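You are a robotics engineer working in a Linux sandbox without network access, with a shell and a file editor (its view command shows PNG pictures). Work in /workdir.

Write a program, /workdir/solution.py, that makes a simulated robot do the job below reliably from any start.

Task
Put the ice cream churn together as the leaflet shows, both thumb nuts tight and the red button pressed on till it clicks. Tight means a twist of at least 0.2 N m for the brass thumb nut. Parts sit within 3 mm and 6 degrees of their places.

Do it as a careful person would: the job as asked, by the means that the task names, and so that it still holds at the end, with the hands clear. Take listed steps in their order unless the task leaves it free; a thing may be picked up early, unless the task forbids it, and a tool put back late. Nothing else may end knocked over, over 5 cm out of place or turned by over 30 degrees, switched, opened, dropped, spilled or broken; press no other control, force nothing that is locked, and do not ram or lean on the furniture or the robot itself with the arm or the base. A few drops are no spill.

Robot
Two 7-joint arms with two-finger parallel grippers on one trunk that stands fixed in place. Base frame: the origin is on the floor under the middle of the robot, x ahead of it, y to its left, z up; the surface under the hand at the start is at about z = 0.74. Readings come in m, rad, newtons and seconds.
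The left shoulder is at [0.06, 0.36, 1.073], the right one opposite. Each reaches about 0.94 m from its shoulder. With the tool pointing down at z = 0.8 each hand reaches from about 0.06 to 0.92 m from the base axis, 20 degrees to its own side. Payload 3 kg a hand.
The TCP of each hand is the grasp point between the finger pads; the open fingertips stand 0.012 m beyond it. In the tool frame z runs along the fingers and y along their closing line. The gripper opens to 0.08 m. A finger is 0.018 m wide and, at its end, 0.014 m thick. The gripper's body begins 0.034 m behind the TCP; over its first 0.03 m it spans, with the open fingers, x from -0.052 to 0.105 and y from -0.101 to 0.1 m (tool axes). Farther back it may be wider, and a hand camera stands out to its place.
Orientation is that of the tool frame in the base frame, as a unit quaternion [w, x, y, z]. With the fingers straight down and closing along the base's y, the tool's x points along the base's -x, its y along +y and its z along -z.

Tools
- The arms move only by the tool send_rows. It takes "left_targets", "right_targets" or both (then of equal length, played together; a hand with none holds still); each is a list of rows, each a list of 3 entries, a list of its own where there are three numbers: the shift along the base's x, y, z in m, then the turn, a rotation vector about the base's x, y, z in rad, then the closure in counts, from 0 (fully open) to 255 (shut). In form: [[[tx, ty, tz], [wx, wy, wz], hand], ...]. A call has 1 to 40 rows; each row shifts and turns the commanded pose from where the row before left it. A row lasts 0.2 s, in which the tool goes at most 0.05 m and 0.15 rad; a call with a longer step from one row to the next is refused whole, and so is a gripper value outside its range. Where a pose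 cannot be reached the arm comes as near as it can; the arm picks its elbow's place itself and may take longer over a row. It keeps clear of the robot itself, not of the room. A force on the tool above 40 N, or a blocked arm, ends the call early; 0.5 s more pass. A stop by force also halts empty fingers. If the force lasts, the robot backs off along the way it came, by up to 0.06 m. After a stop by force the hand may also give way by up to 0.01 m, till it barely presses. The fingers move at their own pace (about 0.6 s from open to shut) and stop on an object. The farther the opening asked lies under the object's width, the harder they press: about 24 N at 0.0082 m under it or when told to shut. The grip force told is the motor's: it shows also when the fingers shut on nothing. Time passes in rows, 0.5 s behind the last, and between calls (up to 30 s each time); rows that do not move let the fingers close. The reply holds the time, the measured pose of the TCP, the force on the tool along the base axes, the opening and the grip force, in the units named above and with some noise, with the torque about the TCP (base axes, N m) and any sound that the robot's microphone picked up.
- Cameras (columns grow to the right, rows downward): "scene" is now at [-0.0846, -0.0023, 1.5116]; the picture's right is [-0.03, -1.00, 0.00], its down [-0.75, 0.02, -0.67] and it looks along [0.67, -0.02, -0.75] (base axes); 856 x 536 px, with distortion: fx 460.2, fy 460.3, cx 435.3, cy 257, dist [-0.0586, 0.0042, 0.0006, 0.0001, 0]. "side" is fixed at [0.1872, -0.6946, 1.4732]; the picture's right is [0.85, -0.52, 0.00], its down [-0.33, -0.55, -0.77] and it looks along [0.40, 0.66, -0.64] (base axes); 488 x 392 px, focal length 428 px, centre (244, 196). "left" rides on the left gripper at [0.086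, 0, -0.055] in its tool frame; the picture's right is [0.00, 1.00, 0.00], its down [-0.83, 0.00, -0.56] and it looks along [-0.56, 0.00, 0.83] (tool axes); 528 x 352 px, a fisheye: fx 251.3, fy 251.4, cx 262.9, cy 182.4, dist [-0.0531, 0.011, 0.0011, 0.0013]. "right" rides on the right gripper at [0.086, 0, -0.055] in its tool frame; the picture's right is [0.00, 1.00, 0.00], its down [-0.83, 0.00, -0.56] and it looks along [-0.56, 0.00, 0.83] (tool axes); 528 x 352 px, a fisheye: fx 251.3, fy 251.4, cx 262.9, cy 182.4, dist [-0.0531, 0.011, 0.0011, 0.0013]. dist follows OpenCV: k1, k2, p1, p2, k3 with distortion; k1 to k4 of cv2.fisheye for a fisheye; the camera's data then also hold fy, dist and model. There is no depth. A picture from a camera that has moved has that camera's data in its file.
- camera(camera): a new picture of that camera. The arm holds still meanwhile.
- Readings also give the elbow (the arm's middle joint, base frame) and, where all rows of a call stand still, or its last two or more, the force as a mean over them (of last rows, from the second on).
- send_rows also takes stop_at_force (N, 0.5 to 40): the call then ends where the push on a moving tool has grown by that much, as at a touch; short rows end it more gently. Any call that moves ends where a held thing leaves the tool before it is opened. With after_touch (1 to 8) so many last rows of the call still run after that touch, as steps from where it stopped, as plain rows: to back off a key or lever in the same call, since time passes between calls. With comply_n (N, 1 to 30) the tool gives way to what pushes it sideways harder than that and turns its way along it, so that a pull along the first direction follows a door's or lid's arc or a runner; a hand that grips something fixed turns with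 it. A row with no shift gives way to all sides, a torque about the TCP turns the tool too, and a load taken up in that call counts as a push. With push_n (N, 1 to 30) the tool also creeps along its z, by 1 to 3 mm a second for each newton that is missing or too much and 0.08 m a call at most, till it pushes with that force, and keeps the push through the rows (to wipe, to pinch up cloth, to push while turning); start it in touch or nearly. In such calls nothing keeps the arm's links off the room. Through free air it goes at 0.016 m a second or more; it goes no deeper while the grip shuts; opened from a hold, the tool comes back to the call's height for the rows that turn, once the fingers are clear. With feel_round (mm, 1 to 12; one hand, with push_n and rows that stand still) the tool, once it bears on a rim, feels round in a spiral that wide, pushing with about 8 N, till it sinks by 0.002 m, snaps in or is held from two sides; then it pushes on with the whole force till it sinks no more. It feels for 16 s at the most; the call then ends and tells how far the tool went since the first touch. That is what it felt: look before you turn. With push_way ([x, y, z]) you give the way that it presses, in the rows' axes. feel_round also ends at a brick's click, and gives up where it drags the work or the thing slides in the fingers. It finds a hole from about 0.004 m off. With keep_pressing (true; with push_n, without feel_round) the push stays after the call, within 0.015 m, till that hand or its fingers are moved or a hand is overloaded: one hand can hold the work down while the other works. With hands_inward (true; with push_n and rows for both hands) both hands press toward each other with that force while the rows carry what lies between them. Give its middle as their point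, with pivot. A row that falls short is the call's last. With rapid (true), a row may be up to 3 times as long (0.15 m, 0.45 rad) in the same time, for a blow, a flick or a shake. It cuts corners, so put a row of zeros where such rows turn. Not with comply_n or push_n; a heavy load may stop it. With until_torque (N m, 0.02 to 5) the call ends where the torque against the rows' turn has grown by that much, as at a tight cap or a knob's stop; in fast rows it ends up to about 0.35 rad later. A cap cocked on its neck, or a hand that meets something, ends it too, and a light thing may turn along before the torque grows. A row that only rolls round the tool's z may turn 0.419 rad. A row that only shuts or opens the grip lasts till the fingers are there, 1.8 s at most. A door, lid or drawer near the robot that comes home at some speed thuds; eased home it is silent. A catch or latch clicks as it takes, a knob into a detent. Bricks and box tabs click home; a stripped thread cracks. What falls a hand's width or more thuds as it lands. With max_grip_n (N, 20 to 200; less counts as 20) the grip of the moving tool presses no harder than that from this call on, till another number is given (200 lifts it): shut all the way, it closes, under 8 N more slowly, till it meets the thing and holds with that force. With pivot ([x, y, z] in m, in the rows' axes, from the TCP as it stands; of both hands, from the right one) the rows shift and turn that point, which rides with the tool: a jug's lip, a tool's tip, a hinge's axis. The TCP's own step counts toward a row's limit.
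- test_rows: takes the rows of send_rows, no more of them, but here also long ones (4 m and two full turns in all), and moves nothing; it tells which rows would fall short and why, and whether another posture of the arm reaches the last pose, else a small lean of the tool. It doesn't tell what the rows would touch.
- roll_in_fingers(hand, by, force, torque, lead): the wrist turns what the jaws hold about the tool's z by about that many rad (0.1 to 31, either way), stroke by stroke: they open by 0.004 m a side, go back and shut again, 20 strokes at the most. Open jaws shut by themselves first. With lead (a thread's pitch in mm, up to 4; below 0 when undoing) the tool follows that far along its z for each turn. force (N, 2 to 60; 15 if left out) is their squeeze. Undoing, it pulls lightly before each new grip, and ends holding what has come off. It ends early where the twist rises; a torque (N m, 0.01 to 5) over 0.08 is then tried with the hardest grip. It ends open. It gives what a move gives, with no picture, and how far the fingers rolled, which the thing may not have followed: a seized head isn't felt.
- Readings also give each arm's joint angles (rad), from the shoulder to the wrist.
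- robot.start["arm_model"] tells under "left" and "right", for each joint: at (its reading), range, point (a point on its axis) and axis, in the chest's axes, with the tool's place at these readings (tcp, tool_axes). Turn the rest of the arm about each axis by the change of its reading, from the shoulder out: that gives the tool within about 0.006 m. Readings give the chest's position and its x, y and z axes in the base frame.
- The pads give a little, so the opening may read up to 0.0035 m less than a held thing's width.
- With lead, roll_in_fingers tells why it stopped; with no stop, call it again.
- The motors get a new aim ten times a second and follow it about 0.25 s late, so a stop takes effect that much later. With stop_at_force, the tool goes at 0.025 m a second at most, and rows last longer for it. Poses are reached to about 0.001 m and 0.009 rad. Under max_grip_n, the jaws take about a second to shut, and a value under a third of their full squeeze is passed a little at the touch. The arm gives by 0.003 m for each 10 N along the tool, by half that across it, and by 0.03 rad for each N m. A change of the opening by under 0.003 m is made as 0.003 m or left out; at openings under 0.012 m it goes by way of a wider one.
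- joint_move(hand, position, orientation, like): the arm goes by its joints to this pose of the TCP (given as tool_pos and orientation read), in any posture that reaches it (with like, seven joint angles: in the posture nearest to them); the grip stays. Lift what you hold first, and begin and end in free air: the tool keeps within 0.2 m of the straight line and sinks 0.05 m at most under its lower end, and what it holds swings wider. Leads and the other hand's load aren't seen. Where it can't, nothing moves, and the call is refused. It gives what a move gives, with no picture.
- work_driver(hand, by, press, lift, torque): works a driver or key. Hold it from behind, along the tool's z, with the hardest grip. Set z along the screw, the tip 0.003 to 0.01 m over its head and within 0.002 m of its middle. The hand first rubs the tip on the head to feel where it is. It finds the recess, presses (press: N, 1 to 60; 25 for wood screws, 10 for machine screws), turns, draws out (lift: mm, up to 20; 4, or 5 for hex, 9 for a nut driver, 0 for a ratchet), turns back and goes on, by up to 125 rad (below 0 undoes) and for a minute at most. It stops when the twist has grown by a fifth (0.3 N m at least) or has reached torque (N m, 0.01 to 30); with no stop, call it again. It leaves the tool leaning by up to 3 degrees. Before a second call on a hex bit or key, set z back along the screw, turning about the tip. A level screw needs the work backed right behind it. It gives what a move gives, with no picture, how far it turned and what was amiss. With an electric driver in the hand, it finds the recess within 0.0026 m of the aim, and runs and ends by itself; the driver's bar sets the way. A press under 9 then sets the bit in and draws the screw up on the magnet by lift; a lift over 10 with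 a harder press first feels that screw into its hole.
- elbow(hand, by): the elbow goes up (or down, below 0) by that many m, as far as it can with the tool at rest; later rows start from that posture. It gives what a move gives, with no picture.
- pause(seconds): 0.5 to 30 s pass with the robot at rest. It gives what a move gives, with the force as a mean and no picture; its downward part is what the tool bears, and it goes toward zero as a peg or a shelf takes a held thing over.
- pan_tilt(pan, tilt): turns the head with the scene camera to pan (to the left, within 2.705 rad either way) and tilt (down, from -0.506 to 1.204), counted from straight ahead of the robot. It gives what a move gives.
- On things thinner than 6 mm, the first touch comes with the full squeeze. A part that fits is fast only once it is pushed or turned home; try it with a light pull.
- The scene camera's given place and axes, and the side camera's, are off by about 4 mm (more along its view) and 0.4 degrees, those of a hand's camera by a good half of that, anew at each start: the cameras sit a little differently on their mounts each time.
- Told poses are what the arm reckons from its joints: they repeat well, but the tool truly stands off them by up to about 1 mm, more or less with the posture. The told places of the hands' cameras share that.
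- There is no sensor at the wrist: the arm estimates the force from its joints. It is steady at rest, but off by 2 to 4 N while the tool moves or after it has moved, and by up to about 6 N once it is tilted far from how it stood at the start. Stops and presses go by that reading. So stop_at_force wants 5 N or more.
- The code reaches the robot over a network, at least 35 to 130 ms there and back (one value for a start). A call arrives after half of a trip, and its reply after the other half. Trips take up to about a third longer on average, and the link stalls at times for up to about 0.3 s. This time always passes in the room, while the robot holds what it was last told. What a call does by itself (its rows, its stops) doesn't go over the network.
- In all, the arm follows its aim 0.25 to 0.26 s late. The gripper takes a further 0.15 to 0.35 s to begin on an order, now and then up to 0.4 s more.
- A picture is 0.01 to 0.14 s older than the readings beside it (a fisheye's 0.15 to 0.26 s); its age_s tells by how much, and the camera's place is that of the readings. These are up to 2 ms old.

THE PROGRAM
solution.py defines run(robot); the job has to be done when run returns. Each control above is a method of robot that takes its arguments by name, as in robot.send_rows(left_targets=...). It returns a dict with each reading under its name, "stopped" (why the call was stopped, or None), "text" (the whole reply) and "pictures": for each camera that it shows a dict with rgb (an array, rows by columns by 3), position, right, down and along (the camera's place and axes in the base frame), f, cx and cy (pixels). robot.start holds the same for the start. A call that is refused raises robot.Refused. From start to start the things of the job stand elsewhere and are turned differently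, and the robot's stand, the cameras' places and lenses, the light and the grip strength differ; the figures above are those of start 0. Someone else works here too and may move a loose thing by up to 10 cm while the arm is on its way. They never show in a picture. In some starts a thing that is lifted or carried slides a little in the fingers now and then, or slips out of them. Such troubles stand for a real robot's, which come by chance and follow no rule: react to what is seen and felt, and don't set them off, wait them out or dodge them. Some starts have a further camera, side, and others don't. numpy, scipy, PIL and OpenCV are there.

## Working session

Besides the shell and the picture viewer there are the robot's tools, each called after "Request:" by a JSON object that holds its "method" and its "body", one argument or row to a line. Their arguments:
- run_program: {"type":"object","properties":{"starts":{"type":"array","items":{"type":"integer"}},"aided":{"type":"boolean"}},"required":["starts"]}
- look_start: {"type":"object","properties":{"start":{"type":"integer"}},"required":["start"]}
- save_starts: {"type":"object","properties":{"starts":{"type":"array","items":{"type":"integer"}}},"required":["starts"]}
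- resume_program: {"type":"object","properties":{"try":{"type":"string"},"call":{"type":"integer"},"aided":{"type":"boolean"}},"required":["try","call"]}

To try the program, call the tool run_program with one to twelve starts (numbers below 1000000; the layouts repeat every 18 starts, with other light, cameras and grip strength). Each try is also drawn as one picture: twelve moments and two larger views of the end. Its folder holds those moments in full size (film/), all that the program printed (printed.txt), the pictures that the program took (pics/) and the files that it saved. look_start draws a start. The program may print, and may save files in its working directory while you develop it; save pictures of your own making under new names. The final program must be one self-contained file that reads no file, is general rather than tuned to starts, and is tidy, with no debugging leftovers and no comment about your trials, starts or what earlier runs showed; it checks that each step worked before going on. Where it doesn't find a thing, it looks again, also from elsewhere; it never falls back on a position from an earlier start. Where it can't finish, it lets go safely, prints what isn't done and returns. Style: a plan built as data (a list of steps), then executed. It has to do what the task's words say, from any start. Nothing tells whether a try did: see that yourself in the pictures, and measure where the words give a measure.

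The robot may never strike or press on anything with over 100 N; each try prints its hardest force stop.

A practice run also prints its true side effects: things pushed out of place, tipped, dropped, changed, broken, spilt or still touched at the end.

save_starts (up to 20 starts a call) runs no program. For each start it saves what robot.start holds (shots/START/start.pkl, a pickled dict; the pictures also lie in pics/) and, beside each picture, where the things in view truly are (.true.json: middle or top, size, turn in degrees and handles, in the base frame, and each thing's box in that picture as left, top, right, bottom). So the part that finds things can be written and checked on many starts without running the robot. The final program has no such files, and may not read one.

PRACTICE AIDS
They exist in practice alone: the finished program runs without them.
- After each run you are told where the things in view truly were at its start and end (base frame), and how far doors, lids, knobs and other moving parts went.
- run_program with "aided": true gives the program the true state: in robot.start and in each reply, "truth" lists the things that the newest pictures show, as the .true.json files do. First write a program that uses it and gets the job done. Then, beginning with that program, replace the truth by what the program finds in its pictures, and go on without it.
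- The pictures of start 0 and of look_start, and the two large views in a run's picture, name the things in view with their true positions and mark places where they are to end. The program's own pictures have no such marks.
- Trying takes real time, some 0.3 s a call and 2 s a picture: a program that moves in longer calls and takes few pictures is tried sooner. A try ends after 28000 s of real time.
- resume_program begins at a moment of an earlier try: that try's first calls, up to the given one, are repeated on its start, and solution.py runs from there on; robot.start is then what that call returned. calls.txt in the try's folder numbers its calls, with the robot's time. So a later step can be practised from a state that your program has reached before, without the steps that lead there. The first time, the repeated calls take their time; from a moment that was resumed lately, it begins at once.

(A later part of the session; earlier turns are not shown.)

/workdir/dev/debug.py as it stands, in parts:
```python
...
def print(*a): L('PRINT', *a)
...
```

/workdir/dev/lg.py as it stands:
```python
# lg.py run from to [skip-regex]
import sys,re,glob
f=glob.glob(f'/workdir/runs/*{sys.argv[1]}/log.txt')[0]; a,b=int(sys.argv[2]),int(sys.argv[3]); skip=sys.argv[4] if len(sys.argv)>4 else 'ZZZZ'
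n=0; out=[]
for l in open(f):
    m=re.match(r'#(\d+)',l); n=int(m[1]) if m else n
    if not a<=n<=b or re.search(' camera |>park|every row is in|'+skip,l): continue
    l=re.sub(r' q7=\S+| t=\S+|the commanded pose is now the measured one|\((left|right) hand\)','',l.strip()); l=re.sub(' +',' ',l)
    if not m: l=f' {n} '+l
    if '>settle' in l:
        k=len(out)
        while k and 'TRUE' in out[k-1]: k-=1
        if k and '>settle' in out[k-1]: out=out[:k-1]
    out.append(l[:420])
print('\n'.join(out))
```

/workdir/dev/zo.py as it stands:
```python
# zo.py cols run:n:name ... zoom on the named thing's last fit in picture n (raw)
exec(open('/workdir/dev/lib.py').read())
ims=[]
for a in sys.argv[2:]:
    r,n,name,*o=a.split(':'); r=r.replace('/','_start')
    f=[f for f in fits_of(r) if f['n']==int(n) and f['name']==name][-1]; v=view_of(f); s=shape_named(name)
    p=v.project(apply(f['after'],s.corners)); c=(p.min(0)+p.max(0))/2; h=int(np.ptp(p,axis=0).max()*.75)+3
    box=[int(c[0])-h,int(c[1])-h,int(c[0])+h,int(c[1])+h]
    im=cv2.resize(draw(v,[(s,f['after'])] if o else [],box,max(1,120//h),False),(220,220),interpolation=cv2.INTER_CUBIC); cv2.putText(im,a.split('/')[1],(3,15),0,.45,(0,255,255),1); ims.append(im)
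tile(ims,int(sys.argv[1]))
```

Request:
{"method": "run_program", "body": {
  "starts": [34,31,30,25,21,22,23,32,19,18,35,28],
  "aided": true
}}

```text
start 34: the program ran to its end; ended at 859 s after 470 calls; force stops 0; side effects: none; picture: runs/025_start34/film.png
truly, at the start (base frame, m): wooden churn pail middle [0.74, 0.15, 0.815], turned -90.0 degrees; churn can middle [0.643, 0.395, 0.784], turned 115.0 degrees; churn paddle middle [0.818, 0.357, 0.821], turned -38.0 degrees; blue can lid middle [0.831, 0.502, 0.754], turned -102.0 degrees; red churn bridge middle [0.558, -0.135, 0.753], turned 89.0 degrees; churn crank middle [0.582, 0.097, 0.762], turned -35.0 degrees; brass thumb nut middle [0.876, 0.091, 0.748], turned -14.0 degrees; brass thumb nut middle [0.59, 0.178, 0.748], turned 158.0 degrees; red crank button middle [0.632, -0.179, 0.748], turned 35.0 degrees
truly, at the end (base frame, m): wooden churn pail middle [0.691, -0.071, 0.815], turned -80.0 degrees; churn can middle [0.692, -0.071, 0.796], turned 95.0 degrees; churn paddle middle [0.691, -0.071, 0.837], turned -80.0 degrees; blue can lid middle [0.691, -0.071, 0.847], turned -121.0 degrees; red churn bridge middle [0.691, -0.071, 0.879], turned 100.0 degrees; churn crank middle [0.721, -0.067, 0.913], turned 10.0 degrees; brass thumb nut middle [0.708, -0.163, 0.882], turned -138.0 degrees; brass thumb nut middle [0.674, 0.022, 0.882], turned 83.0 degrees; red crank button middle [0.691, -0.071, 0.919], turned -59.0 degrees

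start 31: the program ran to its end; ended at 830 s after 492 calls; force stops 0; side effects: none; picture: runs/025_start31/film.png
truly, at the start (base frame, m): wooden churn pail middle [0.781, -0.039, 0.815], turned -168.0 degrees; churn can middle [0.578, 0.01, 0.784], turned 152.0 degrees; churn paddle middle [0.62, 0.138, 0.821], turned -64.0 degrees; blue can lid middle [0.746, 0.316, 0.754], turned 176.0 degrees; red churn bridge middle [0.77, -0.211, 0.753], turned -175.0 degrees; churn crank middle [0.57, -0.129, 0.762], turned -91.0 degrees; brass thumb nut middle [0.712, -0.32, 0.748], turned -175.0 degrees; brass thumb nut middle [0.599, -0.292, 0.748], turned 47.0 degrees; red crank button middle [0.654, -0.332, 0.748], turned 48.0 degrees
truly, at the end (base frame, m): wooden churn pail middle [0.719, -0.019, 0.815], turned -126.0 degrees; churn can middle [0.719, -0.019, 0.796], turned 146.0 degrees; churn paddle middle [0.719, -0.018, 0.837], turned -35.0 degrees; blue can lid middle [0.719, -0.019, 0.847], turned 173.0 degrees; red churn bridge middle [0.718, -0.019, 0.879], turned -126.0 degrees; churn crank middle [0.744, -0.035, 0.913], turned -36.0 degrees; brass thumb nut middle [0.773, 0.057, 0.882], turned 164.0 degrees; brass thumb nut middle [0.664, -0.095, 0.882], turned -19.0 degrees; red crank button middle [0.719, -0.018, 0.92], turned 42.0 degrees

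start 30: the program ran to its end; ended at 1188 s after 634 calls; force stops 0; side effects: none; picture: runs/025_start30/film.png
truly, at the start (base frame, m): wooden churn pail middle [0.771, -0.002, 0.815], turned 101.0 degrees; churn can middle [0.59, 0.084, 0.784], turned 112.0 degrees; churn paddle middle [0.912, 0.349, 0.821], turned -117.0 degrees; blue can lid middle [0.639, 0.461, 0.754], turned 11.0 degrees; red churn bridge middle [0.785, -0.342, 0.753], turned -9.0 degrees; churn crank middle [0.756, -0.222, 0.762], turned -118.0 degrees; brass thumb nut middle [0.549, -0.011, 0.748], turned 167.0 degrees; brass thumb nut middle [0.637, -0.203, 0.748], turned -44.0 degrees; red crank button middle [0.628, -0.071, 0.748], turned -163.0 degrees
truly, at the end (base frame, m): wooden churn pail middle [0.74, 0.023, 0.815], turned 94.0 degrees; churn can middle [0.741, 0.022, 0.796], turned 98.0 degrees; churn paddle middle [0.742, 0.022, 0.837], turned -87.0 degrees; blue can lid middle [0.741, 0.022, 0.847], turned 9.0 degrees; red churn bridge middle [0.74, 0.023, 0.879], turned -86.0 degrees; churn crank middle [0.712, 0.021, 0.913], turned -177.0 degrees; brass thumb nut middle [0.734, 0.117, 0.882], turned 78.0 degrees; brass thumb nut middle [0.747, -0.071, 0.882], turned -78.0 degrees; red crank button middle [0.742, 0.022, 0.919], turned 112.0 degrees

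start 25: the program ran to its end; ended at 553 s after 313 calls; force stops 11, the hardest at 65 N; side effects: churn bridge is still touched; churn nut is still touched; picture: runs/025_start25/film.png
truly, at the start (base frame, m): wooden churn pail middle [0.589, 0.035, 0.815], turned -173.0 degrees; churn can middle [0.751, 0.419, 0.784], turned -54.0 degrees; churn paddle middle [0.791, 0.184, 0.821], turned -69.0 degrees; blue can lid middle [0.503, 0.416, 0.754], turned -26.0 degrees; red churn bridge middle [0.84, -0.191, 0.753], turned -5.0 degrees; churn crank middle [0.745, -0.009, 0.762], turned 89.0 degrees; brass thumb nut middle [0.575, 0.219, 0.748], turned -133.0 degrees; brass thumb nut middle [0.736, 0.099, 0.748], turned 174.0 degrees; red crank button middle [0.558, -0.186, 0.748], turned 46.0 degrees
truly, at the end (base frame, m): wooden churn pail middle [0.614, 0.011, 0.815], turned -164.0 degrees; churn can middle [0.613, 0.011, 0.796], turned -44.0 degrees; churn paddle middle [0.613, 0.011, 0.837], turned -74.0 degrees; blue can lid middle [0.614, 0.011, 0.847], turned -14.0 degrees; red churn bridge middle [0.614, 0.011, 0.879], turned 15.0 degrees; churn crank middle [0.745, -0.009, 0.762], turned 89.0 degrees; brass thumb nut middle [0.575, 0.219, 0.748], turned -133.0 degrees; brass thumb nut middle [0.704, 0.036, 0.882], turned 164.0 degrees; red crank button middle [0.558, -0.186, 0.748], turned 46.0 degrees; churn leaflet middle [0.956, 0.093, 0.873], turned -91.0 degrees

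start 21: the program ran to its end; ended at 782 s after 467 calls; force stops 0; side effects: none; picture: runs/025_start21/film.png
truly, at the start (base frame, m): wooden churn pail middle [0.69, 0.1, 0.815], turned -90.0 degrees; churn can middle [0.546, 0.522, 0.784], turned -152.0 degrees; churn paddle middle [0.692, 0.455, 0.821], turned 54.0 degrees; blue can lid middle [0.52, 0.175, 0.754], turned 105.0 degrees; red churn bridge middle [0.735, -0.109, 0.753], turned 23.0 degrees; churn crank middle [0.612, 0.302, 0.762], turned 86.0 degrees; brass thumb nut middle [0.817, 0.124, 0.748], turned 9.0 degrees; brass thumb nut middle [0.497, -0.217, 0.748], turned 109.0 degrees; red crank button middle [0.535, -0.123, 0.748], turned 52.0 degrees
truly, at the end (base frame, m): wooden churn pail middle [0.613, 0.062, 0.815], turned -96.0 degrees; churn can middle [0.613, 0.062, 0.796], turned -159.0 degrees; churn paddle middle [0.612, 0.063, 0.837], turned 84.0 degrees; blue can lid middle [0.613, 0.062, 0.847], turned 95.0 degrees; red churn bridge middle [0.612, 0.063, 0.879], turned 84.0 degrees; churn crank middle [0.642, 0.059, 0.913], turned -6.0 degrees; brass thumb nut middle [0.622, 0.156, 0.882], turned -65.0 degrees; brass thumb nut middle [0.603, -0.031, 0.882], turned 73.0 degrees; red crank button middle [0.612, 0.063, 0.92], turned 45.0 degrees

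start 22: the program ran to its end; ended at 837 s after 479 calls; force stops 0; side effects: none; picture: runs/025_start22/film.png
truly, at the start (base frame, m): wooden churn pail middle [0.767, 0.234, 0.815], turned -100.0 degrees; churn can middle [0.563, 0.249, 0.784], turned -30.0 degrees; churn paddle middle [0.517, 0.041, 0.821], turned 175.0 degrees; blue can lid middle [0.559, 0.409, 0.754], turned -143.0 degrees; red churn bridge middle [0.781, -0.34, 0.753], turned 66.0 degrees; churn crank middle [0.778, -0.06, 0.762], turned -18.0 degrees; brass thumb nut middle [0.652, -0.1, 0.748], turned -85.0 degrees; brass thumb nut middle [0.588, -0.169, 0.748], turned -116.0 degrees; red crank button middle [0.648, -0.162, 0.748], turned 4.0 degrees
truly, at the end (base frame, m): wooden churn pail middle [0.768, 0.233, 0.815], turned -105.0 degrees; churn can middle [0.768, 0.232, 0.796], turned -32.0 degrees; churn paddle middle [0.768, 0.233, 0.837], turned 165.0 degrees; blue can lid middle [0.768, 0.233, 0.847], turned -153.0 degrees; red churn bridge middle [0.768, 0.233, 0.879], turned 75.0 degrees; churn crank middle [0.797, 0.226, 0.913], turned -15.0 degrees; brass thumb nut middle [0.743, 0.142, 0.882], turned -120.0 degrees; brass thumb nut middle [0.792, 0.323, 0.882], turned -145.0 degrees; red crank button middle [0.768, 0.233, 0.92], turned 4.0 degrees

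start 23: the program ran to its end; ended at 958 s after 584 calls; force stops 0; side effects: none; picture: runs/025_start23/film.png
truly, at the start (base frame, m): wooden churn pail middle [0.73, -0.133, 0.815], turned 166.0 degrees; churn can middle [0.75, 0.32, 0.784], turned 53.0 degrees; churn paddle middle [0.712, 0.13, 0.821], turned 65.0 degrees; blue can lid middle [0.539, 0.245, 0.754], turned 172.0 degrees; red churn bridge middle [0.742, -0.4, 0.753], turned -115.0 degrees; churn crank middle [0.549, -0.127, 0.762], turned -103.0 degrees; brass thumb nut middle [0.57, 0.117, 0.748], turned -98.0 degrees; brass thumb nut middle [0.523, -0.255, 0.748], turned 45.0 degrees; red crank button middle [0.565, -0.003, 0.748], turned -84.0 degrees
truly, at the end (base frame, m): wooden churn pail middle [0.706, -0.141, 0.815], turned 158.0 degrees; churn can middle [0.707, -0.141, 0.796], turned 31.0 degrees; churn paddle middle [0.707, -0.141, 0.837], turned 65.0 degrees; blue can lid middle [0.707, -0.141, 0.847], turned 163.0 degrees; red churn bridge middle [0.706, -0.14, 0.879], turned -23.0 degrees; churn crank middle [0.72, -0.114, 0.913], turned 65.0 degrees; brass thumb nut middle [0.619, -0.105, 0.882], turned -123.0 degrees; brass thumb nut middle [0.793, -0.177, 0.882], turned 28.0 degrees; red crank button middle [0.707, -0.141, 0.919], turned -94.0 degrees

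start 32: the program ran to its end; ended at 961 s after 564 calls; force stops 0; side effects: none; picture: runs/025_start32/film.png
truly, at the start (base frame, m): wooden churn pail middle [0.677, 0.108, 0.815], turned 6.0 degrees; churn can middle [0.732, 0.486, 0.784], turned -178.0 degrees; churn paddle middle [0.489, 0.172, 0.821], turned 124.0 degrees; blue can lid middle [0.648, 0.326, 0.754], turned -15.0 degrees; red churn bridge middle [0.835, -0.182, 0.753], turned 6.0 degrees; churn crank middle [0.524, -0.234, 0.762], turned -111.0 degrees; brass thumb nut middle [0.763, -0.036, 0.748], turned 125.0 degrees; brass thumb nut middle [0.679, -0.09, 0.748], turned -175.0 degrees; red crank button middle [0.65, -0.024, 0.748], turned -164.0 degrees; churn leaflet middle [0.94, 0.152, 0.873], turned -98.0 degrees
truly, at the end (base frame, m): wooden churn pail middle [0.675, 0.115, 0.815], turned -4.0 degrees; churn can middle [0.675, 0.115, 0.796], turned 169.0 degrees; churn paddle middle [0.675, 0.115, 0.837], turned 86.0 degrees; blue can lid middle [0.676, 0.115, 0.847], turned -24.0 degrees; red churn bridge middle [0.675, 0.115, 0.879], turned -4.0 degrees; churn crank middle [0.674, 0.085, 0.913], turned -94.0 degrees; brass thumb nut middle [0.581, 0.122, 0.882], turned 137.0 degrees; brass thumb nut middle [0.768, 0.108, 0.882], turned -167.0 degrees; red crank button middle [0.675, 0.116, 0.92], turned -162.0 degrees

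start 19: the program ran to its end; ended at 753 s after 448 calls; force stops 0; side effects: none; picture: runs/025_start19/film.png
truly, at the start (base frame, m): wooden churn pail middle [0.545, 0.104, 0.815], turned -73.0 degrees; churn can middle [0.546, 0.323, 0.784], turned -118.0 degrees; churn paddle middle [0.667, 0.309, 0.821], turned 4.0 degrees; blue can lid middle [0.573, 0.503, 0.754], turned 24.0 degrees; red churn bridge middle [0.695, -0.324, 0.753], turned -87.0 degrees; churn crank middle [0.702, 0.056, 0.762], turned -70.0 degrees; brass thumb nut middle [0.572, -0.165, 0.748], turned -10.0 degrees; brass thumb nut middle [0.773, -0.074, 0.748], turned -137.0 degrees; red crank button middle [0.862, -0.163, 0.748], turned 38.0 degrees; churn leaflet middle [0.935, 0.199, 0.873], turned -92.0 degrees
truly, at the end (base frame, m): wooden churn pail middle [0.548, 0.103, 0.815], turned -81.0 degrees; churn can middle [0.549, 0.103, 0.796], turned -118.0 degrees; churn paddle middle [0.549, 0.103, 0.837], turned 10.0 degrees; blue can lid middle [0.549, 0.103, 0.847], turned 17.0 degrees; red churn bridge middle [0.549, 0.103, 0.879], turned -81.0 degrees; churn crank middle [0.52, 0.099, 0.913], turned -170.0 degrees; brass thumb nut middle [0.563, 0.01, 0.882], turned -50.0 degrees; brass thumb nut middle [0.533, 0.196, 0.882], turned -166.0 degrees; red crank button middle [0.549, 0.104, 0.919], turned 132.0 degrees

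start 18: the program ran to its end; ended at 832 s after 448 calls; force stops 0; side effects: none; picture: runs/025_start18/film.png
truly, at the start (base frame, m): wooden churn pail middle [0.604, -0.009, 0.815], turned -93.0 degrees; churn can middle [0.448, 0.176, 0.784], turned -94.0 degrees; churn paddle middle [0.594, 0.167, 0.821], turned 4.0 degrees; blue can lid middle [0.662, 0.321, 0.754], turned 48.0 degrees; red churn bridge middle [0.555, -0.365, 0.753], turned 122.0 degrees; churn crank middle [0.419, -0.336, 0.762], turned 85.0 degrees; brass thumb nut middle [0.749, -0.108, 0.748], turned 43.0 degrees; brass thumb nut middle [0.603, -0.207, 0.748], turned -104.0 degrees; red crank button middle [0.469, 0.01, 0.748], turned -49.0 degrees; churn leaflet middle [0.901, 0.127, 0.873], turned -86.0 degrees
truly, at the end (base frame, m): wooden churn pail middle [0.598, -0.013, 0.815], turned -97.0 degrees; churn can middle [0.599, -0.014, 0.796], turned -105.0 degrees; churn paddle middle [0.598, -0.014, 0.837], turned -6.0 degrees; blue can lid middle [0.598, -0.014, 0.847], turned 43.0 degrees; red churn bridge middle [0.599, -0.013, 0.879], turned 83.0 degrees; churn crank middle [0.628, -0.016, 0.913], turned -6.0 degrees; brass thumb nut middle [0.609, 0.08, 0.882], turned -90.0 degrees; brass thumb nut middle [0.587, -0.107, 0.882], turned -120.0 degrees; red crank button middle [0.598, -0.014, 0.919], turned -51.0 degrees

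start 35: the program ran to its end; ended at 721 s after 427 calls; force stops 0; side effects: none; picture: runs/025_start35/film.png
truly, at the start (base frame, m): wooden churn pail middle [0.524, 0.123, 0.815], turned 0.0 degrees; churn can middle [0.425, 0.304, 0.784], turned 62.0 degrees; churn paddle middle [0.628, 0.313, 0.821], turned 46.0 degrees; blue can lid middle [0.47, 0.461, 0.754], turned 56.0 degrees; red churn bridge middle [0.565, -0.261, 0.753], turned 76.0 degrees; churn crank middle [0.415, -0.117, 0.762], turned -9.0 degrees; brass thumb nut middle [0.68, 0.091, 0.748], turned 153.0 degrees; brass thumb nut middle [0.385, -0.182, 0.748], turned -76.0 degrees; red crank button middle [0.488, -0.094, 0.748], turned -131.0 degrees
truly, at the end (base frame, m): wooden churn pail middle [0.525, 0.123, 0.815], turned -4.0 degrees; churn can middle [0.526, 0.123, 0.796], turned 54.0 degrees; churn paddle middle [0.526, 0.123, 0.837], turned -4.0 degrees; blue can lid middle [0.526, 0.123, 0.847], turned 57.0 degrees; red churn bridge middle [0.526, 0.122, 0.879], turned 175.0 degrees; churn crank middle [0.524, 0.093, 0.913], turned -94.0 degrees; brass thumb nut middle [0.619, 0.115, 0.882], turned 104.0 degrees; brass thumb nut middle [0.432, 0.13, 0.882], turned -107.0 degrees; red crank button middle [0.526, 0.123, 0.919], turned -125.0 degrees

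start 28: the program ran to its end; ended at 801 s after 448 calls; force stops 0; side effects: none; picture: runs/025_start28/film.png
truly, at the start (base frame, m): wooden churn pail middle [0.661, 0.165, 0.815], turned -101.0 degrees; churn can middle [0.48, 0.099, 0.784], turned -117.0 degrees; churn paddle middle [0.739, 0.405, 0.821], turned 134.0 degrees; blue can lid middle [0.562, 0.446, 0.754], turned 78.0 degrees; red churn bridge middle [0.713, -0.129, 0.753], turned -83.0 degrees; churn crank middle [0.542, 0.334, 0.762], turned -172.0 degrees; brass thumb nut middle [0.792, -0.11, 0.748], turned -159.0 degrees; brass thumb nut middle [0.588, -0.026, 0.748], turned 131.0 degrees; red crank button middle [0.564, -0.151, 0.748], turned 49.0 degrees
truly, at the end (base frame, m): wooden churn pail middle [0.657, 0.165, 0.815], turned -107.0 degrees; churn can middle [0.657, 0.164, 0.796], turned -118.0 degrees; churn paddle middle [0.658, 0.164, 0.837], turned 162.0 degrees; blue can lid middle [0.658, 0.164, 0.847], turned 73.0 degrees; red churn bridge middle [0.658, 0.164, 0.879], turned -107.0 degrees; churn crank middle [0.629, 0.172, 0.913], turned 162.0 degrees; brass thumb nut middle [0.685, 0.254, 0.882], turned 168.0 degrees; brass thumb nut middle [0.629, 0.075, 0.882], turned 107.0 degrees; red crank button middle [0.658, 0.164, 0.919], turned 48.0 degrees
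```

```bash
cd /workdir; python3 dev/sm.py 025 | cut -c1-400; grep -n "passed its limit" runs/025_start25/log.txt | head -1 | cut -c1-20
```

```text
18: can; pad; lid; elb; bri; relay; elb; nut p1; nut T@-0.8:-.09,-.11,.12,.15,-.17,.23,-.15; nut; nut T@-0.7:-.15,-.23,.08,-.11,.1,.08,-.12,-.15,-.18; cra; relay; elb; but; snap; but; !448 The churn is put together.; cpu43
19: can; pad; lid; elb; bri; nut p1; nut T@-0.5:.09,-.09,.08,-.09,-.16,-.1,-.13; nut; nut T@-1.0:-.08,.2,-.17,.24,-.15,-.11,-.08; relay; cra; relay; but p1; snap; but; !448 The churn is put together.; cpu44
21: SLIDE@20; can; pad; lid; bri; relay; nut p3; nut T@-0.5:.14,-.24,-.16,.09,-.12,-.16,-.18,-.12,-.16; nut; nut T@-0.6:-.08,.12,-.15,-.16,.09,-.1,.24; elb; relay; cra p1; snap; but; but; !467 The churn is put together.; cpu52
22: can; pad; lid; relay; bri; !136 nut: nut does not lie as it did; !139 nut: nut does not lie as it did; nut; nut T@-0.7:-.11,.17,-.08,-.13,-.08,-.09,-.14,.22; nut; nut T@-1.0:.2,.11,.12,.11,.08,.2,.15,.1,.15,-.09,-.09; relay; thud; !408 crank: crank is not in fingers; cra p1; but; snap; but; elb; !479 The churn is put together.; cpu81
23: SLIDE@18; elb; can; relay; elb; pad; lid; bri; nut; nut T@-0.7:.1,.08,-.16,.08,-.1,-.13,.09,.18,-.09,.14,-.12,-.21,.28; nut p3; nut T@-1.1:-.1,.1,.13,-.08,.13,-.1,.19,-.15,.14,.27,.13; relay; cra p16; but; snap; but; !584 The churn is put together.; cpu57
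25: SLIDE@21; can; pad; lid; elb; relay; bri; relay; nut; nut T@-0.8:-.15,.09,.13,.21,-.15,-.2,-.13,-.19,.38; nut; !282 nut: nut does not sit in its place; elb; !302 nut: pail is not where it was; !303 nut: right arm did not get there (stopped in row 4 (right hand): force on tool passed its limit at 65 N (readings are from after stop); commanded pose is now measured one); !304 nut: right arm did n
28: can; pad; lid; relay; bri; relay; nut; nut T@-1.8:.1,.11,.14,.09,.22,.1,.18,.12,.17,.12,.2; nut; nut T@-1.1:.11,-.08,-.15,.29,.11; elb; cra; but; snap; but; !448 The churn is put together.; cpu43
30: elb; SLIDE@31; can; !64 paddle: paddle does not lie as it did; relay; pad; !117 lid: lid is not in fingers; lid; elb; bri; elb; nut p1; nut T@-1.1:.22,.25,.12,.11,.19,.15,.09,-.14,.33; nut; nut T@-0.9:.1,.13,.19,-.14,-.14,-.15,-.14,-.13; relay; thud; !455 crank: crank is not in fingers; elb; SLIDE@476; !480 crank: no hand can bring crank to pail; SLIDE@496; !500 crank: no hand can bring crank 
31: elb; SLIDE@19; can; pad; lid; relay; bri; relay; !162 nut: nut does not lie as it did; nut; nut T@-0.9:-.08,.08,-.08,-.11,.11,-.15,.14,-.17,-.23,-.17,-.08; elb; nut; nut T@-1.5:.11,.1,.18,-.16,-.11,-.13,.3,.18,.22,-.08; relay; cra; snap; but; but; !492 The churn is put together.; cpu46
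32: can; pad; lid; relay; bri; relay; !155 nut: nut is not in fingers; nut p1; nut T@-0.7:.09,-.16,.16,-.08,.17,-.08,-.22,-.14,-.12; relay; elb; elb; elb; !312 nut: nut is not in fingers; elb; elb; !335 nut: nut is not in fingers; nut; nut T@-0.7:-.19,.08,-.11,.13,.1,.08,.34,-.09,.14,-.08; cra p3; relay; but p2; snap; but; elb; !564 The churn is put together.; cpu78
34: SLIDE@19; can; pad; lid; elb; bri; !128 nut: nut does not lie as it did; nut; nut T@-0.8:.09,.11,.09,.14,-.14,.36,-.17,.42; relay; nut p1; nut T@-0.9:.13,-.09,.11,.12,-.08,.2,-.16,-.08; cra p1; relay; elb; but p1; snap; but; !470 The churn is put together.; cpu65
35: can; pad; lid; bri; relay; elb; nut; nut T@-0.7:.13,-.14,-.21,-.1,-.15,-.11; nut; nut T@-0.9:-.13,.11,.21,-.1,.15,.13,-.12,-.1,-.09; elb; cra; !390 button: button does not lie as it did; !393 button: button does not lie as it did; but; snap; but; elb; !427 The churn is put together.; cpu39
635:#303  put_back>s
```

```bash
cd /workdir && python3 dev/lg.py 025_start25 280 313 | grep -v "TRUE [^nb]" | sed 's/stopped in row/SR/; s/the force on the tool passed its limit at/LIM/; s/(the readings are from after the stop)//' | cut -c1-230 | head -70
```

```text
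 280 fit refine pail q=0.79 (547.5,20.6,0.5) yaw -0.7 tilt 0.0 d=[-1.3 7.2 0.5] r=[-0. 0. -7.4]
 280 fit check_churn pail q=0.84 (547.6,20.7,0.4) yaw -0.6 tilt 0.0 d=[0.1 0.1 0.4] r=[-0. -0. 0.1]
 280 fit confirm nut q=0.47 (642.5,20.0,134.4) yaw 7.8 tilt 0.1 d=[0.1 0.9 0.4] r=[-0. 0.1 13.9]
 280 PRINT SEATED nut [ 94.97 0.24 134.37] 0.47
#281 confirm>look_at>travel {left: 16} (643.3,18.5,185.1) F[0.9,0.4,1.1] Tz0.02 o=79.8 g=0.1
 282 fit refine pail q=0.79 (548.1,20.6,0.7) yaw -0.2 tilt 0.0 d=[ 0.5 -0.2 0.7] r=[0. 0. 0.4]
 282 fit check_churn pail q=0.81 (547.8,20.9,0.3) yaw -0.3 tilt 0.0 d=[-0.3 0.4 0.3] r=[-0. 0. -0.1]
 282 fit confirm nut q=0.49 (642.9,19.0,133.0) yaw -7.7 tilt 0.1 d=[ 0.2 -0.8 -1. ] r=[ 0. 0. -1.9]
 282 PRINT SEATED nut [ 95.16 -1.44 132.99] 0.49
 282 PRINT nut: the nut does not sit in its place
#283 trace>look_at>travel {left: 6} (643.3,19.5,280.3) F[0.7,-0.8,0.4] Tz0.02 o=79.8 g=0.0
 284 fit refine pail q=0.82 (547.9,20.5,0.3) yaw -0.4 tilt 0.0 d=[ 0.1 -0.4 0.3] r=[ 0. 0. -0.1]
 284 detect nut 0.3s 0.88 (642.3,18.0,131.5) yaw 16.4 tilt 7.2; 0.83 (641.4,20.1,133.6) yaw 15.9 tilt 2.3
#285 inspect>look_at>travel {left: 6} (642.7,18.4,177.3) F[1.4,-2.0,1.0] Tz0.08 o=79.8 g=0.1
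 286 fit refine nut q=0.75 (643.5,17.7,131.6) yaw 22.8 tilt 4.6 d=[ 0.9 -1. 0.1] r=[ 4.6 -2.3 6.4]
 286 detect nut 0.1s
 286 detect crank 0.8s 0.94 (745.1,-39.6,0.0) yaw 89.1 tilt 0.0; 0.91 (745.1,-39.6,0.0) yaw 89.2 tilt 0.0
#290 fetch>take>travel {right: 30} (643.0,19.9,187.5) F[-0.2,-0.1,1.0] Tz0.19 o=80.1 g=0.1
 291 fit refine nut q=0.89 (642.1,20.7,133.3) yaw 14.8 tilt 0.3 d=[-0.9 2.7 1.7] r=[ 2.9 3.8 -8. ]
 291 detect nut 0.1s
 291 detect crank 0.8s 0.77 (745.2,-39.4,0.0) yaw 88.9 tilt 0.0; 0.77 (745.2,-39.4,0.0) yaw 88.9 tilt 0.0
 291 detect nut 0.1s 0.98 (576.4,219.8,0.0) yaw 7.9 tilt 0.0; 0.98 (576.3,219.8,0.0) yaw 4.3 tilt 0.0
 291 detect button 0.1s 1.00 (558.1,-186.5,0.0) yaw 1.4 tilt 0.0; 1.00 (558.2,-186.5,0.0) yaw 2.0 tilt 0.0
#292 take>_o>open {right: 1} (642.9,19.9,187.6) F[-0.2,0.1,1.2] Tz0.19 o=50.1 g=0.0
#293 put_on>fetch>take {right: 4} (644.4,21.5,174.3) F[-0.9,0.4,0.5] Tz-0.07 o=50.1 g=0.1
 294 fit refine nut q=0.95 (641.1,21.5,132.3) yaw 14.2 tilt 3.6 d=[-0.9 0.4 -1. ] r=[ 3.3 0.2 -0.5]
 294 detect nut 0.1s
#297 fetch>take>settle {right: 4} (641.1,21.0,149.6) F[-0.4,-0.5,1.2] Tz-0.03 o=50.1 g=0.1
#298 fetch>take>shut {right: 1,max_grip_n: 200} (641.2,21.0,149.5) F[0.2,-0.5,1.4] Tz0.0 o=25.8 g=27.5
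#299 put_on>fetch>take {right: 1} (641.2,21.0,149.5) F[-0.3,-0.5,1.7] Tz0.01 o=25.8 g=27.0
 300 fit take nut q=0.76 (640.0,21.7,132.3) yaw 14.9 tilt 3.6 d=[-1.3 -0.4 0. ] r=[0. 0. 0.7]
#301 put_on>travel {right: 7} (646.9,21.2,186.6) F[1.5,0.2,-0.2] Tz0.0 o=25.8 g=27.0
 301 TRUE bridge (559,5) z 113..191 yaw 10.0 tilt 14
 301 TRUE nut (648,21) z 165..189 yaw 162.0 tilt 14
 302 TRUE bridge (559,4) z 114..190 yaw 10.0 tilt 13
 302 TRUE nut (648,21) z 164..188 yaw 162.0 tilt 13
 302 fit check_hold nut q=0.36 (647.2,20.5,169.4) yaw 28.9 tilt 0.5 d=[1.4 0.1 0. ] r=[-0. 0. 0.7]
 302 fit check_hold nut q=0.47 (644.9,20.4,165.2) yaw 29.3 tilt 0.5 d=[-0.9 0.3 1.2] r=[-0. 0. 0.2]
 302 fit check_hold nut q=0.38 (642.4,20.4,163.2) yaw 32.9 tilt 0.6 d=[-3.3 0.3 -7.8] r=[-0. -0. -3.4]
 302 fit refine pail q=0.11 (544.4,18.6,0.1) yaw 2.0 tilt 0.0 d=[-3.5 -1.9 0.1] r=[0. 0. 2.4]
 302 detect pail 2.3s 0.25 (536.1,4.3,0.0) yaw 67.1 tilt 0.0; 0.24 (539.3,3.4,0.0) yaw 170.5 tilt 0.0
 302 detect pail 5.1s 0.23 (459.8,-68.1,0.0) yaw 63.2 tilt 0.0; 0.19 (487.9,-77.5,0.0) yaw 88.2 tilt 0.0
 302 PRINT nut: the pail is not where it was
#303 put_back>set_down>travel {right: 21} (650.9,23.2,145.5) F[-6.3,-1.8,0.6] Tz-0.02 o=25.8 g=27.5 SR 4 : LIM 65 N ; 
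 303 TRUE bridge (560,4) z 125..158 yaw 12.0 tilt 2
 303 TRUE nut (651,23) z 132..150 yaw 164.0 tilt 2
 303 PRINT nut: the right arm did not get there (SR 4 : LIM 65 N ; )
#304 put_back>set_down>travel {right: 19} (655.8,23.4,146.5) F[-0.3,-0.7,-1.4] Tz0.02 o=25.8 g=26.9 SR 3 : LIM 44 N ; 
 304 TRUE bridge (565,3) z 126..152 yaw 12.0 tilt 0
 304 TRUE nut (656,23) z 134..150 yaw 164.0 tilt 0
 304 PRINT nut: the right arm did not get there (SR 3 : LIM 44 N ; )
#305 put_back>set_down>travel {right: 19} (662.2,24.7,146.5) F[-1.3,0.3,-0.8] Tz0.04 o=26.1 g=26.9 SR 3 : LIM 60 N ; 
 305 TRUE bridge (572,4) z 126..152 yaw 12.0 tilt 0
 305 TRUE nut (663,25) z 134..150 yaw 164.0 tilt 0
 305 PRINT nut: the right arm did not get there (SR 3 : LIM 60 N ; )
#306 put_back>set_down>travel {right: 19} (668.9,26.7,146.5) F[0.4,-0.4,-2.5] Tz0.04 o=26.1 g=27.0 SR 3 : LIM 58 N ; 
 306 TRUE bridge (579,5) z 126..152 yaw 13.0 tilt 0
 306 TRUE nut (670,27) z 134..150 yaw 164.0 tilt 0
 306 PRINT nut: the right arm did not get there (SR 3 : LIM 58 N ; )
#307 put_back>set_down>travel {right: 19} (672.4,27.6,146.4) F[-0.1,-0.5,-3.4] Tz-0.01 o=25.8 g=26.3 SR 3 : LIM 43 N ; 
 307 TRUE bridge (583,6) z 126..152 yaw 13.0 tilt 0
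 307 TRUE nut (674,27) z 134..150 yaw 164.0 tilt 0
 307 PRINT nut: the right arm did not get there (SR 3 : LIM 43 N ; )
#308 put_back>set_down>travel {right: 19} (677.8,29.0,146.5) F[-1.1,-0.7,-0.1] Tz0.33 o=26.1 g=26.8 SR 3 : LIM 58 N ; 
 308 TRUE bridge (588,7) z 126..152 yaw 13.0 tilt 0
 308 TRUE nut (679,29) z 134..150 yaw 164.0 tilt 0
 308 PRINT nut: the right arm did not get there (SR 3 : LIM 58 N ; )
#309 put_back>set_down>travel {right: 19} (683.2,30.7,146.3) F[-1.6,-0.8,1.3] Tz0.01 o=26.1 g=27.6 SR 3 : LIM 58 N ; 
 309 TRUE bridge (594,8) z 126..152 yaw 14.0 tilt 0
 309 TRUE nut (685,31) z 134..150 yaw 164.0 tilt 0
```

```bash
cd /workdir && python3 dev/zo.py 6 025/25:280:nut 025/25:280:nut:o 025/25:282:nut 025/25:282:nut:o 025/25:286:nut:o 025/25:291:nut:o; grep -h "SEATED" runs/02[05]_*/log.txt runs/018_*/log.txt | python3 -c "
import sys,collections,numpy as np
R=collections.defaultdict(list)
for l in sys.stdin: w=l.split(); R[w[2]].append(float(w[-1]))
for k,v in R.items(): print(k,len(v),sorted(v)[:8],np.median(v))"
for a in "22 133 142" "35 388 396" "31 160 165" "34 126 131" "30 62 67"; do set -- $a; echo "== $1"; python3 dev/lg.py 025_start$1 $2 $3 | grep -E "^#|refine|PRINT|TRUE" | cut -c1-130|head -9; done
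```

```text
can 36 [0.74, 0.75, 0.75, 0.76, 0.76, 0.77, 0.77, 0.78] 0.8
paddle 35 [0.82, 0.82, 0.82, 0.84, 0.85, 0.85, 0.85, 0.86] 0.88
lid 35 [0.83, 0.88, 0.88, 0.89, 0.89, 0.89, 0.89, 0.89] 0.93
bridge 35 [0.86, 0.88, 0.9, 0.91, 0.91, 0.92, 0.92, 0.93] 0.93
nut 133 [0.47, 0.49, 0.5, 0.54, 0.56, 0.56, 0.58, 0.6] 0.87
crank 33 [0.49, 0.54, 0.54, 0.54, 0.55, 0.56, 0.57, 0.58] 0.72
button 225 [0.37, 0.52, 0.56, 0.57, 0.59, 0.59, 0.65, 0.65] 0.89
== 22
 133 fit refine pail q=0.91 (767.4,233.9,0.5) yaw 80.1 tilt 0.0 d=[0.1 0.1 0.5] r=[-0. 0. 0.]
 133 PRINT SEATED bridge [ 0.17 0.29 127.16] 0.94
#135 fetch>take>travel {left: 23} (586.5,-172.1,57.4) F[-0.3,0.7,-0.5] Tz0.07 o=79.9 g=0.0
 135 TRUE nut (550,-104) z 0..16 yaw -114.0 tilt 0
 136 TRUE nut (549,-103) z 0..16 yaw -114.0 tilt 0
 136 fit refine nut q=0.00 (587.8,-172.0,-0.0) yaw 18.6 tilt 0.0 d=[-0.1 0.9 -0. ] r=[-0. -0. -0.]
 136 PRINT nut: the nut does not lie as it did
 137 TRUE nut (543,-93) z 0..16 yaw -114.0 tilt 0
#138 fetch>take>travel {left: 8} (563.0,-128.6,57.5) F[-0.9,1.8,-1.5] Tz0.13 o=79.9 g=0.1
== 35
#389 fetch>take>travel {right: 25} (490.3,-93.9,55.4) F[-1.1,0.3,-1.3] Tz-0.05 o=79.5 g=0.0
 389 TRUE button (563,-86) z 0..16 yaw -120.0 tilt 0
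 390 TRUE button (570,-85) z 0..16 yaw -121.0 tilt 0
 390 fit refine button q=0.00 (489.8,-93.4,0.0) yaw -0.4 tilt 0.0 d=[-0. 0. 0.] r=[0. 0. 0.]
 390 PRINT button: the button does not lie as it did
#392 fetch>take>travel {right: 5} (536.2,-90.5,55.3) F[-0.9,0.1,0.0] Tz-0.02 o=79.5 g=0.1
 393 fit refine button q=0.00 (536.4,-89.6,0.0) yaw -0.4 tilt 0.0 d=[0. 0. 0.] r=[0. 0. 0.]
 393 PRINT button: the button does not lie as it did
#395 fetch>take>travel {right: 4} (570.5,-85.2,55.2) F[-0.3,0.0,-0.6] Tz0.09 o=79.5 g=0.0
== 31
#161 fetch>take>travel {left: 25} (624.9,126.4,57.2) F[0.8,-0.3,0.4] Tz0.02 o=79.2 g=0.0
 161 TRUE nut (565,108) z 0..16 yaw -129.0 tilt 0
 162 TRUE nut (562,107) z 0..16 yaw -129.0 tilt 0
 162 fit refine nut q=0.00 (625.0,125.0,0.0) yaw 50.3 tilt 0.0 d=[ 0. -0. 0.] r=[0. 0. 0.]
 162 PRINT nut: the nut does not lie as it did
 163 TRUE nut (539,100) z 0..16 yaw -130.0 tilt 0
#164 fetch>take>travel {left: 11} (564.7,109.5,57.6) F[-0.8,-0.4,-0.5] Tz-0.05 o=79.2 g=0.1
 165 fit refine nut q=0.00 (564.0,107.8,0.0) yaw 51.6 tilt 0.0 d=[-0.4 -0.3 0. ] r=[ 0. -0. 0.]
== 34
#127 fetch>take>travel {left: 23} (587.7,178.9,57.1) F[0.2,0.7,1.0] Tz-0.12 o=80.0 g=0.0
 127 TRUE nut (621,127) z 0..16 yaw 154.0 tilt 0
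 128 fit refine nut q=0.00 (587.6,177.5,0.0) yaw -17.5 tilt 0.0 d=[-1.1 -0.9 0. ] r=[ 0. -0. 0.]
 128 PRINT nut: the nut does not lie as it did
#130 fetch>take>travel {left: 26} (620.3,128.5,72.3) F[-0.2,0.4,-0.7] Tz0.04 o=80.0 g=0.0
 131 fit refine nut q=0.87 (620.8,128.5,0.0) yaw -22.5 tilt 0.0 d=[-0.3 0.6 0. ] r=[-0. 0. 2.]
== 30
#63 move>take>travel {left: 21} (895.1,344.0,188.1) F[0.6,0.0,-1.6] Tz-0.11 o=79.8 g=0.0
 64 fit refine paddle q=0.33 (901.0,342.9,0.0) yaw 57.2 tilt 0.0 d=[0.9 0.3 0. ] r=[-0. 0. -4.7]
 64 PRINT paddle: the paddle does not lie as it did
#66 move>take>travel {left: 6} (900.5,352.4,187.7) F[1.5,1.9,-1.0] Tz-0.11 o=79.8 g=0.0
 67 fit refine paddle q=0.98 (910.8,347.9,0.3) yaw 62.9 tilt 0.0 d=[0.1 0.1 0.3] r=[-0. 0. -0.2]
```

View /workdir/view/a.png

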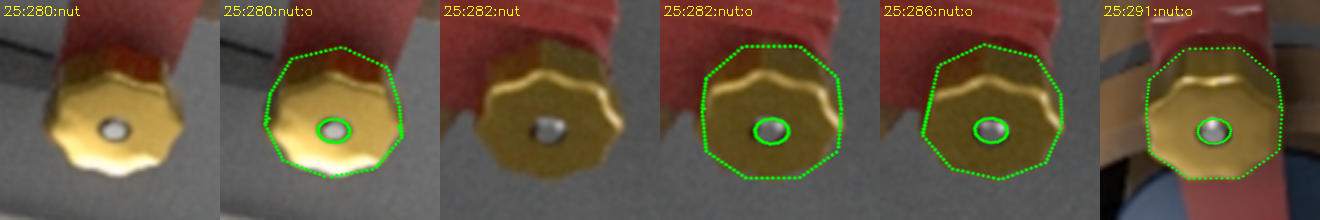

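```bash
cd /workdir && python3 dev/sm.py 025 | grep ^30 | cut -c330-; python3 dev/lg.py 025_start30 453 545 | grep -E "TRUE (crank|pail)|refine crank|PRINT|fall short|shut|let_go" | cut -c1-170 | head -40; echo; n=$(grep -n "fit take crank" runs/025_start23/log.txt | tail -1 | cut -d: -f1); tail -n +$n runs/025_start23/log.txt | grep -E "insert>lower|TRUE (crank|paddle)|fit check_churn paddle|fit take" | sed 's/ t=[0-9.]*//; s/q7.*//' | awk '/TRUE crank/{c=$0;next} /lower/{print c} {print}' | cut -c1-150 | head -50
```

```text
an bring crank to pail; SLIDE@496; !500 crank: no hand can bring crank to pail; relay; !534 crank: crank is not in fingers; relay; elb; cra; cra; but p2; snap; but; !634 The churn is put together.; cpu211
 455 TRUE crank (694,-116) z 0..41 yaw -48.0 tilt 82
 455 PRINT crank: the crank is not in the fingers
 456 TRUE crank (691,-115) z -5..29 yaw -52.0 tilt 86
 460 fit refine crank q=0.71 (655.3,-107.5,12.7) yaw -51.4 tilt 85.6 d=[ 0.2 -1.8 -0.2] r=[5.8 5.6 0.4]
 462 fit refine crank q=0.73 (655.0,-107.3,15.2) yaw -51.1 tilt 85.2 d=[-0.2 0.2 0. ] r=[1.3 0.6 0.2]
#473 make_room>take>shut {left: 1,max_grip_n: 200} (716.3,84.6,127.2) F[2.2,1.1,-0.1] Tz0.2 o=25.8 g=28.4
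 476 TRUE pail (742,6) z 0..150 yaw 94.0 tilt 0
#477 let_go>_o>open {left: 1} (735.8,102.3,127.2) F[0.2,0.7,0.2] Tz-0.1 o=49.8 g=0.0
 480 PRINT crank: no hand can bring the crank to the pail
 482 fit refine crank q=0.77 (655.7,-104.7,16.6) yaw -52.7 tilt 87.7 d=[ 0.7 2.6 -0.1] r=[-1.6 1.9 -1.3]
 484 fit refine crank q=0.75 (655.6,-105.5,16.8) yaw -52.5 tilt 87.4 d=[-0.1 -0.8 -0.1] r=[-0.3 -0.6 0.2]
#493 make_room>take>shut {left: 1,max_grip_n: 200} (734.1,100.6,127.3) F[1.6,0.5,0.9] Tz0.32 o=25.8 g=28.6
 493 TRUE pail (742,7) z 0..150 yaw 95.0 tilt 0
 496 TRUE pail (740,23) z 0..150 yaw 94.0 tilt 0
#497 let_go>_o>open {left: 1} (733.9,119.0,126.7) F[0.4,0.4,0.0] Tz0.02 o=49.8 g=0.1
 500 PRINT crank: no hand can bring the crank to the pail
 502 fit refine crank q=0.77 (655.7,-104.8,16.1) yaw -52.5 tilt 87.4 d=[ 0. 0.8 -0.1] r=[-0. 0. -0.1]
 506 fit refine crank q=0.94 (655.3,-106.2,11.5) yaw -52.1 tilt 86.8 d=[ 0.1 -0.5 -2.3] r=[-1.1 -0.2 -0. ]
 509 fit refine crank q=0.93 (655.6,-106.3,12.1) yaw -52.3 tilt 86.8 d=[ 0.2 -0.1 -0.8] r=[-0. -0. -0.2]
#511 move>take>shut {right: 1,max_grip_n: 200} (718.7,-133.9,16.2) F[0.4,-0.3,2.3] Tz0.05 o=19.3 g=28.0
 511 TRUE crank (692,-115) z -5..29 yaw -53.0 tilt 87
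 514 TRUE crank (626,-177) z 17..52 yaw -142.0 tilt 86
 516 TRUE crank (626,-176) z 0..35 yaw -142.0 tilt 86
 517 TRUE crank (626,-176) z -5..31 yaw -142.0 tilt 86
#518 let_go>_o>open {right: 1} (608.2,-203.2,16.6) F[1.4,-1.4,2.1] Tz0.03 o=43.4 g=0.0
 518 TRUE crank (626,-175) z -5..29 yaw -142.0 tilt 86
 522 fit refine crank q=0.89 (635.0,-141.7,12.3) yaw -141.8 tilt 86.9 d=[ 0.2 -0.9 -1.5] r=[-0.1 1. 0.2]
 525 fit refine crank q=0.67 (635.2,-140.9,11.1) yaw -141.2 tilt 82.6 d=[ 0.2 0.8 -1.8] r=[-2.8 -3.3 0.3]
 528 fit refine crank q=0.70 (634.8,-141.2,11.8) yaw -141.3 tilt 84.7 d=[-0.4 -0.4 -2. ] r=[1.3 1.7 0.1]
#531 move>take>shut {right: 1,max_grip_n: 200} (609.1,-204.5,18.7) F[1.2,0.8,1.0] Tz0.15 o=19.0 g=28.0
 531 TRUE crank (626,-176) z -5..29 yaw -142.0 tilt 87
 534 TRUE crank (628,-165) z -5..29 yaw -157.0 tilt 86
 534 PRINT crank: the crank is not in the fingers
 539 fit refine crank q=0.74 (645.5,-134.7,11.7) yaw -157.1 tilt 85.8 d=[-0.3 1. -1.2] r=[-1.8 -1.2 -0.5]
 542 fit refine crank q=0.66 (646.2,-133.9,11.3) yaw -157.9 tilt 84.4 d=[ 0.7 0.8 -1.6] r=[-0.9 -1.6 -0.9]
 545 fit refine crank q=0.70 (645.9,-134.4,11.7) yaw -157.6 tilt 83.8 d=[-0.3 -0.5 -2. ] r=[-0.5 -0.3 0.2]

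    fit take crank q=0.80 (496.5,-169.9,-0.1) yaw -12.6 tilt 0.0 d=[-0.5 -0.  -0.1] r=[0.  0.  0.6]
    fit check_churn paddle q=0.93 (706.9,-139.6,16.0) yaw 66.0 tilt 0.0 d=[ 0.5 -0.6 -0. ] r=[ 0.  0. -1.]
    fit check_churn paddle q=0.90 (706.6,-140.2,16.0) yaw 64.5 tilt 0.0 d=[-0.3 -0.4  0. ] r=[ 0.  -0.  -1.4]
      TRUE crank (720,-114) z 182..227 yaw 64.0 tilt 1
#432  put_on>insert>lower {right: 21,stop_at_force: 7.0} (707.2,-141.7,184.5) F[-0.6,-0.6,3.3] Tz0.13 o=24.6 g=28.1 
      TRUE paddle (708,-138) z 16..179 yaw 68.0 tilt 0
      TRUE paddle (708,-137) z 16..180 yaw 69.0 tilt 1
      TRUE paddle (709,-138) z 16..180 yaw 70.0 tilt 1
      TRUE crank (720,-114) z 173..218 yaw 65.0 tilt 1
#440  put_on>insert>lower {right: 15,stop_at_force: 7.0} (706.6,-142.6,184.7) F[0.1,0.4,1.4] Tz0.11 o=24.6 g=28.1 
      TRUE paddle (709,-138) z 16..179 yaw 70.0 tilt 0
      TRUE crank (720,-113) z 173..219 yaw 64.0 tilt 1
#446  put_on>insert>lower {right: 16,stop_at_force: 7.0} (707.0,-141.1,184.4) F[0.2,0.0,2.6] Tz0.07 o=24.6 g=27.8 
      TRUE paddle (710,-138) z 16..179 yaw 70.0 tilt 0
      TRUE paddle (709,-137) z 16..180 yaw 71.0 tilt 1
      TRUE paddle (709,-138) z 16..180 yaw 71.0 tilt 1
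      TRUE crank (719,-115) z 173..219 yaw 65.0 tilt 1
#452  put_on>insert>lower {right: 16,stop_at_force: 7.0} (706.0,-142.9,185.0) F[0.5,2.0,1.2] Tz0.11 o=24.6 g=27.6 
      TRUE paddle (710,-138) z 16..179 yaw 70.0 tilt 0
      TRUE crank (721,-113) z 173..218 yaw 64.0 tilt 1
#461  put_on>insert>lower {right: 16,stop_at_force: 7.0} (706.6,-141.0,184.3) F[-0.2,-0.9,2.6] Tz0.09 o=24.6 g=28.5 
      TRUE paddle (709,-138) z 16..179 yaw 70.0 tilt 0
      TRUE paddle (708,-138) z 16..180 yaw 71.0 tilt 1
      TRUE paddle (707,-140) z 16..181 yaw 71.0 tilt 1
      TRUE paddle (708,-140) z 16..181 yaw 71.0 tilt 1
      TRUE paddle (708,-140) z 15..180 yaw 70.0 tilt 1
      TRUE crank (719,-117) z 172..218 yaw 64.0 tilt 1
#470  put_on>insert>lower {right: 15,stop_at_force: 7.0} (705.6,-144.3,185.0) F[-0.4,-1.2,1.6] Tz0.07 o=24.6 g=27.8 
      TRUE crank (721,-117) z 173..219 yaw 60.0 tilt 1
#478  put_on>insert>lower {right: 16,stop_at_force: 7.0} (705.2,-143.4,184.5) F[-0.1,-0.8,3.2] Tz0.11 o=24.6 g=28.3 
      TRUE paddle (708,-140) z 16..179 yaw 71.0 tilt 0
      TRUE paddle (707,-140) z 16..180 yaw 72.0 tilt 1
      TRUE paddle (707,-140) z 16..179 yaw 72.0 tilt 0
      TRUE paddle (707,-140) z 16..179 yaw 72.0 tilt 0
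      TRUE crank (719,-116) z 173..219 yaw 65.0 tilt 1
#487  put_on>insert>lower {right: 15,stop_at_force: 7.0} (706.2,-143.8,184.8) F[0.3,-0.4,2.4] Tz0.08 o=24.6 g=28.1 
      TRUE paddle (707,-140) z 16..179 yaw 71.0 tilt 0
      TRUE paddle (707,-140) z 16..180 yaw 70.0 tilt 1
      TRUE crank (718,-116) z 173..218 yaw 65.0 tilt 1
#495  put_on>insert>lower {right: 15,stop_at_force: 7.0} (705.4,-143.0,184.3) F[-0.3,0.6,2.3] Tz0.1 o=24.6 g=27.9 
      TRUE paddle (708,-140) z 16..179 yaw 70.0 tilt 0
      TRUE paddle (707,-140) z 16..179 yaw 70.0 tilt 0
      TRUE paddle (707,-140) z 16..179 yaw 71.0 tilt 0
      TRUE crank (716,-114) z 174..219 yaw 70.0 tilt 1
#504  put_on>insert>lower {right: 15,stop_at_force: 7.0} (705.7,-144.0,183.9) F[0.1,-0.5,1.6] Tz0.13 o=24.6 g=28.3 
      TRUE crank (719,-116) z 173..218 yaw 64.0 tilt 1
#510  put_on>insert>lower {right: 15,stop_at_force: 7.0} (706.2,-143.7,184.7) F[-0.4,-0.7,2.1] Tz0.14 o=24.6 g=28.1 
      TRUE crank (720,-116) z 174..220 yaw 64.0 tilt 1
#515  put_on>insert>lower {right: 16,stop_at_force: 7.0} (704.6,-143.0,184.0) F[0.0,0.7,1.4] Tz0.01 o=24.6 g=27.9 
      TRUE crank (723,-119) z 173..218 yaw 55.0 tilt 1
```

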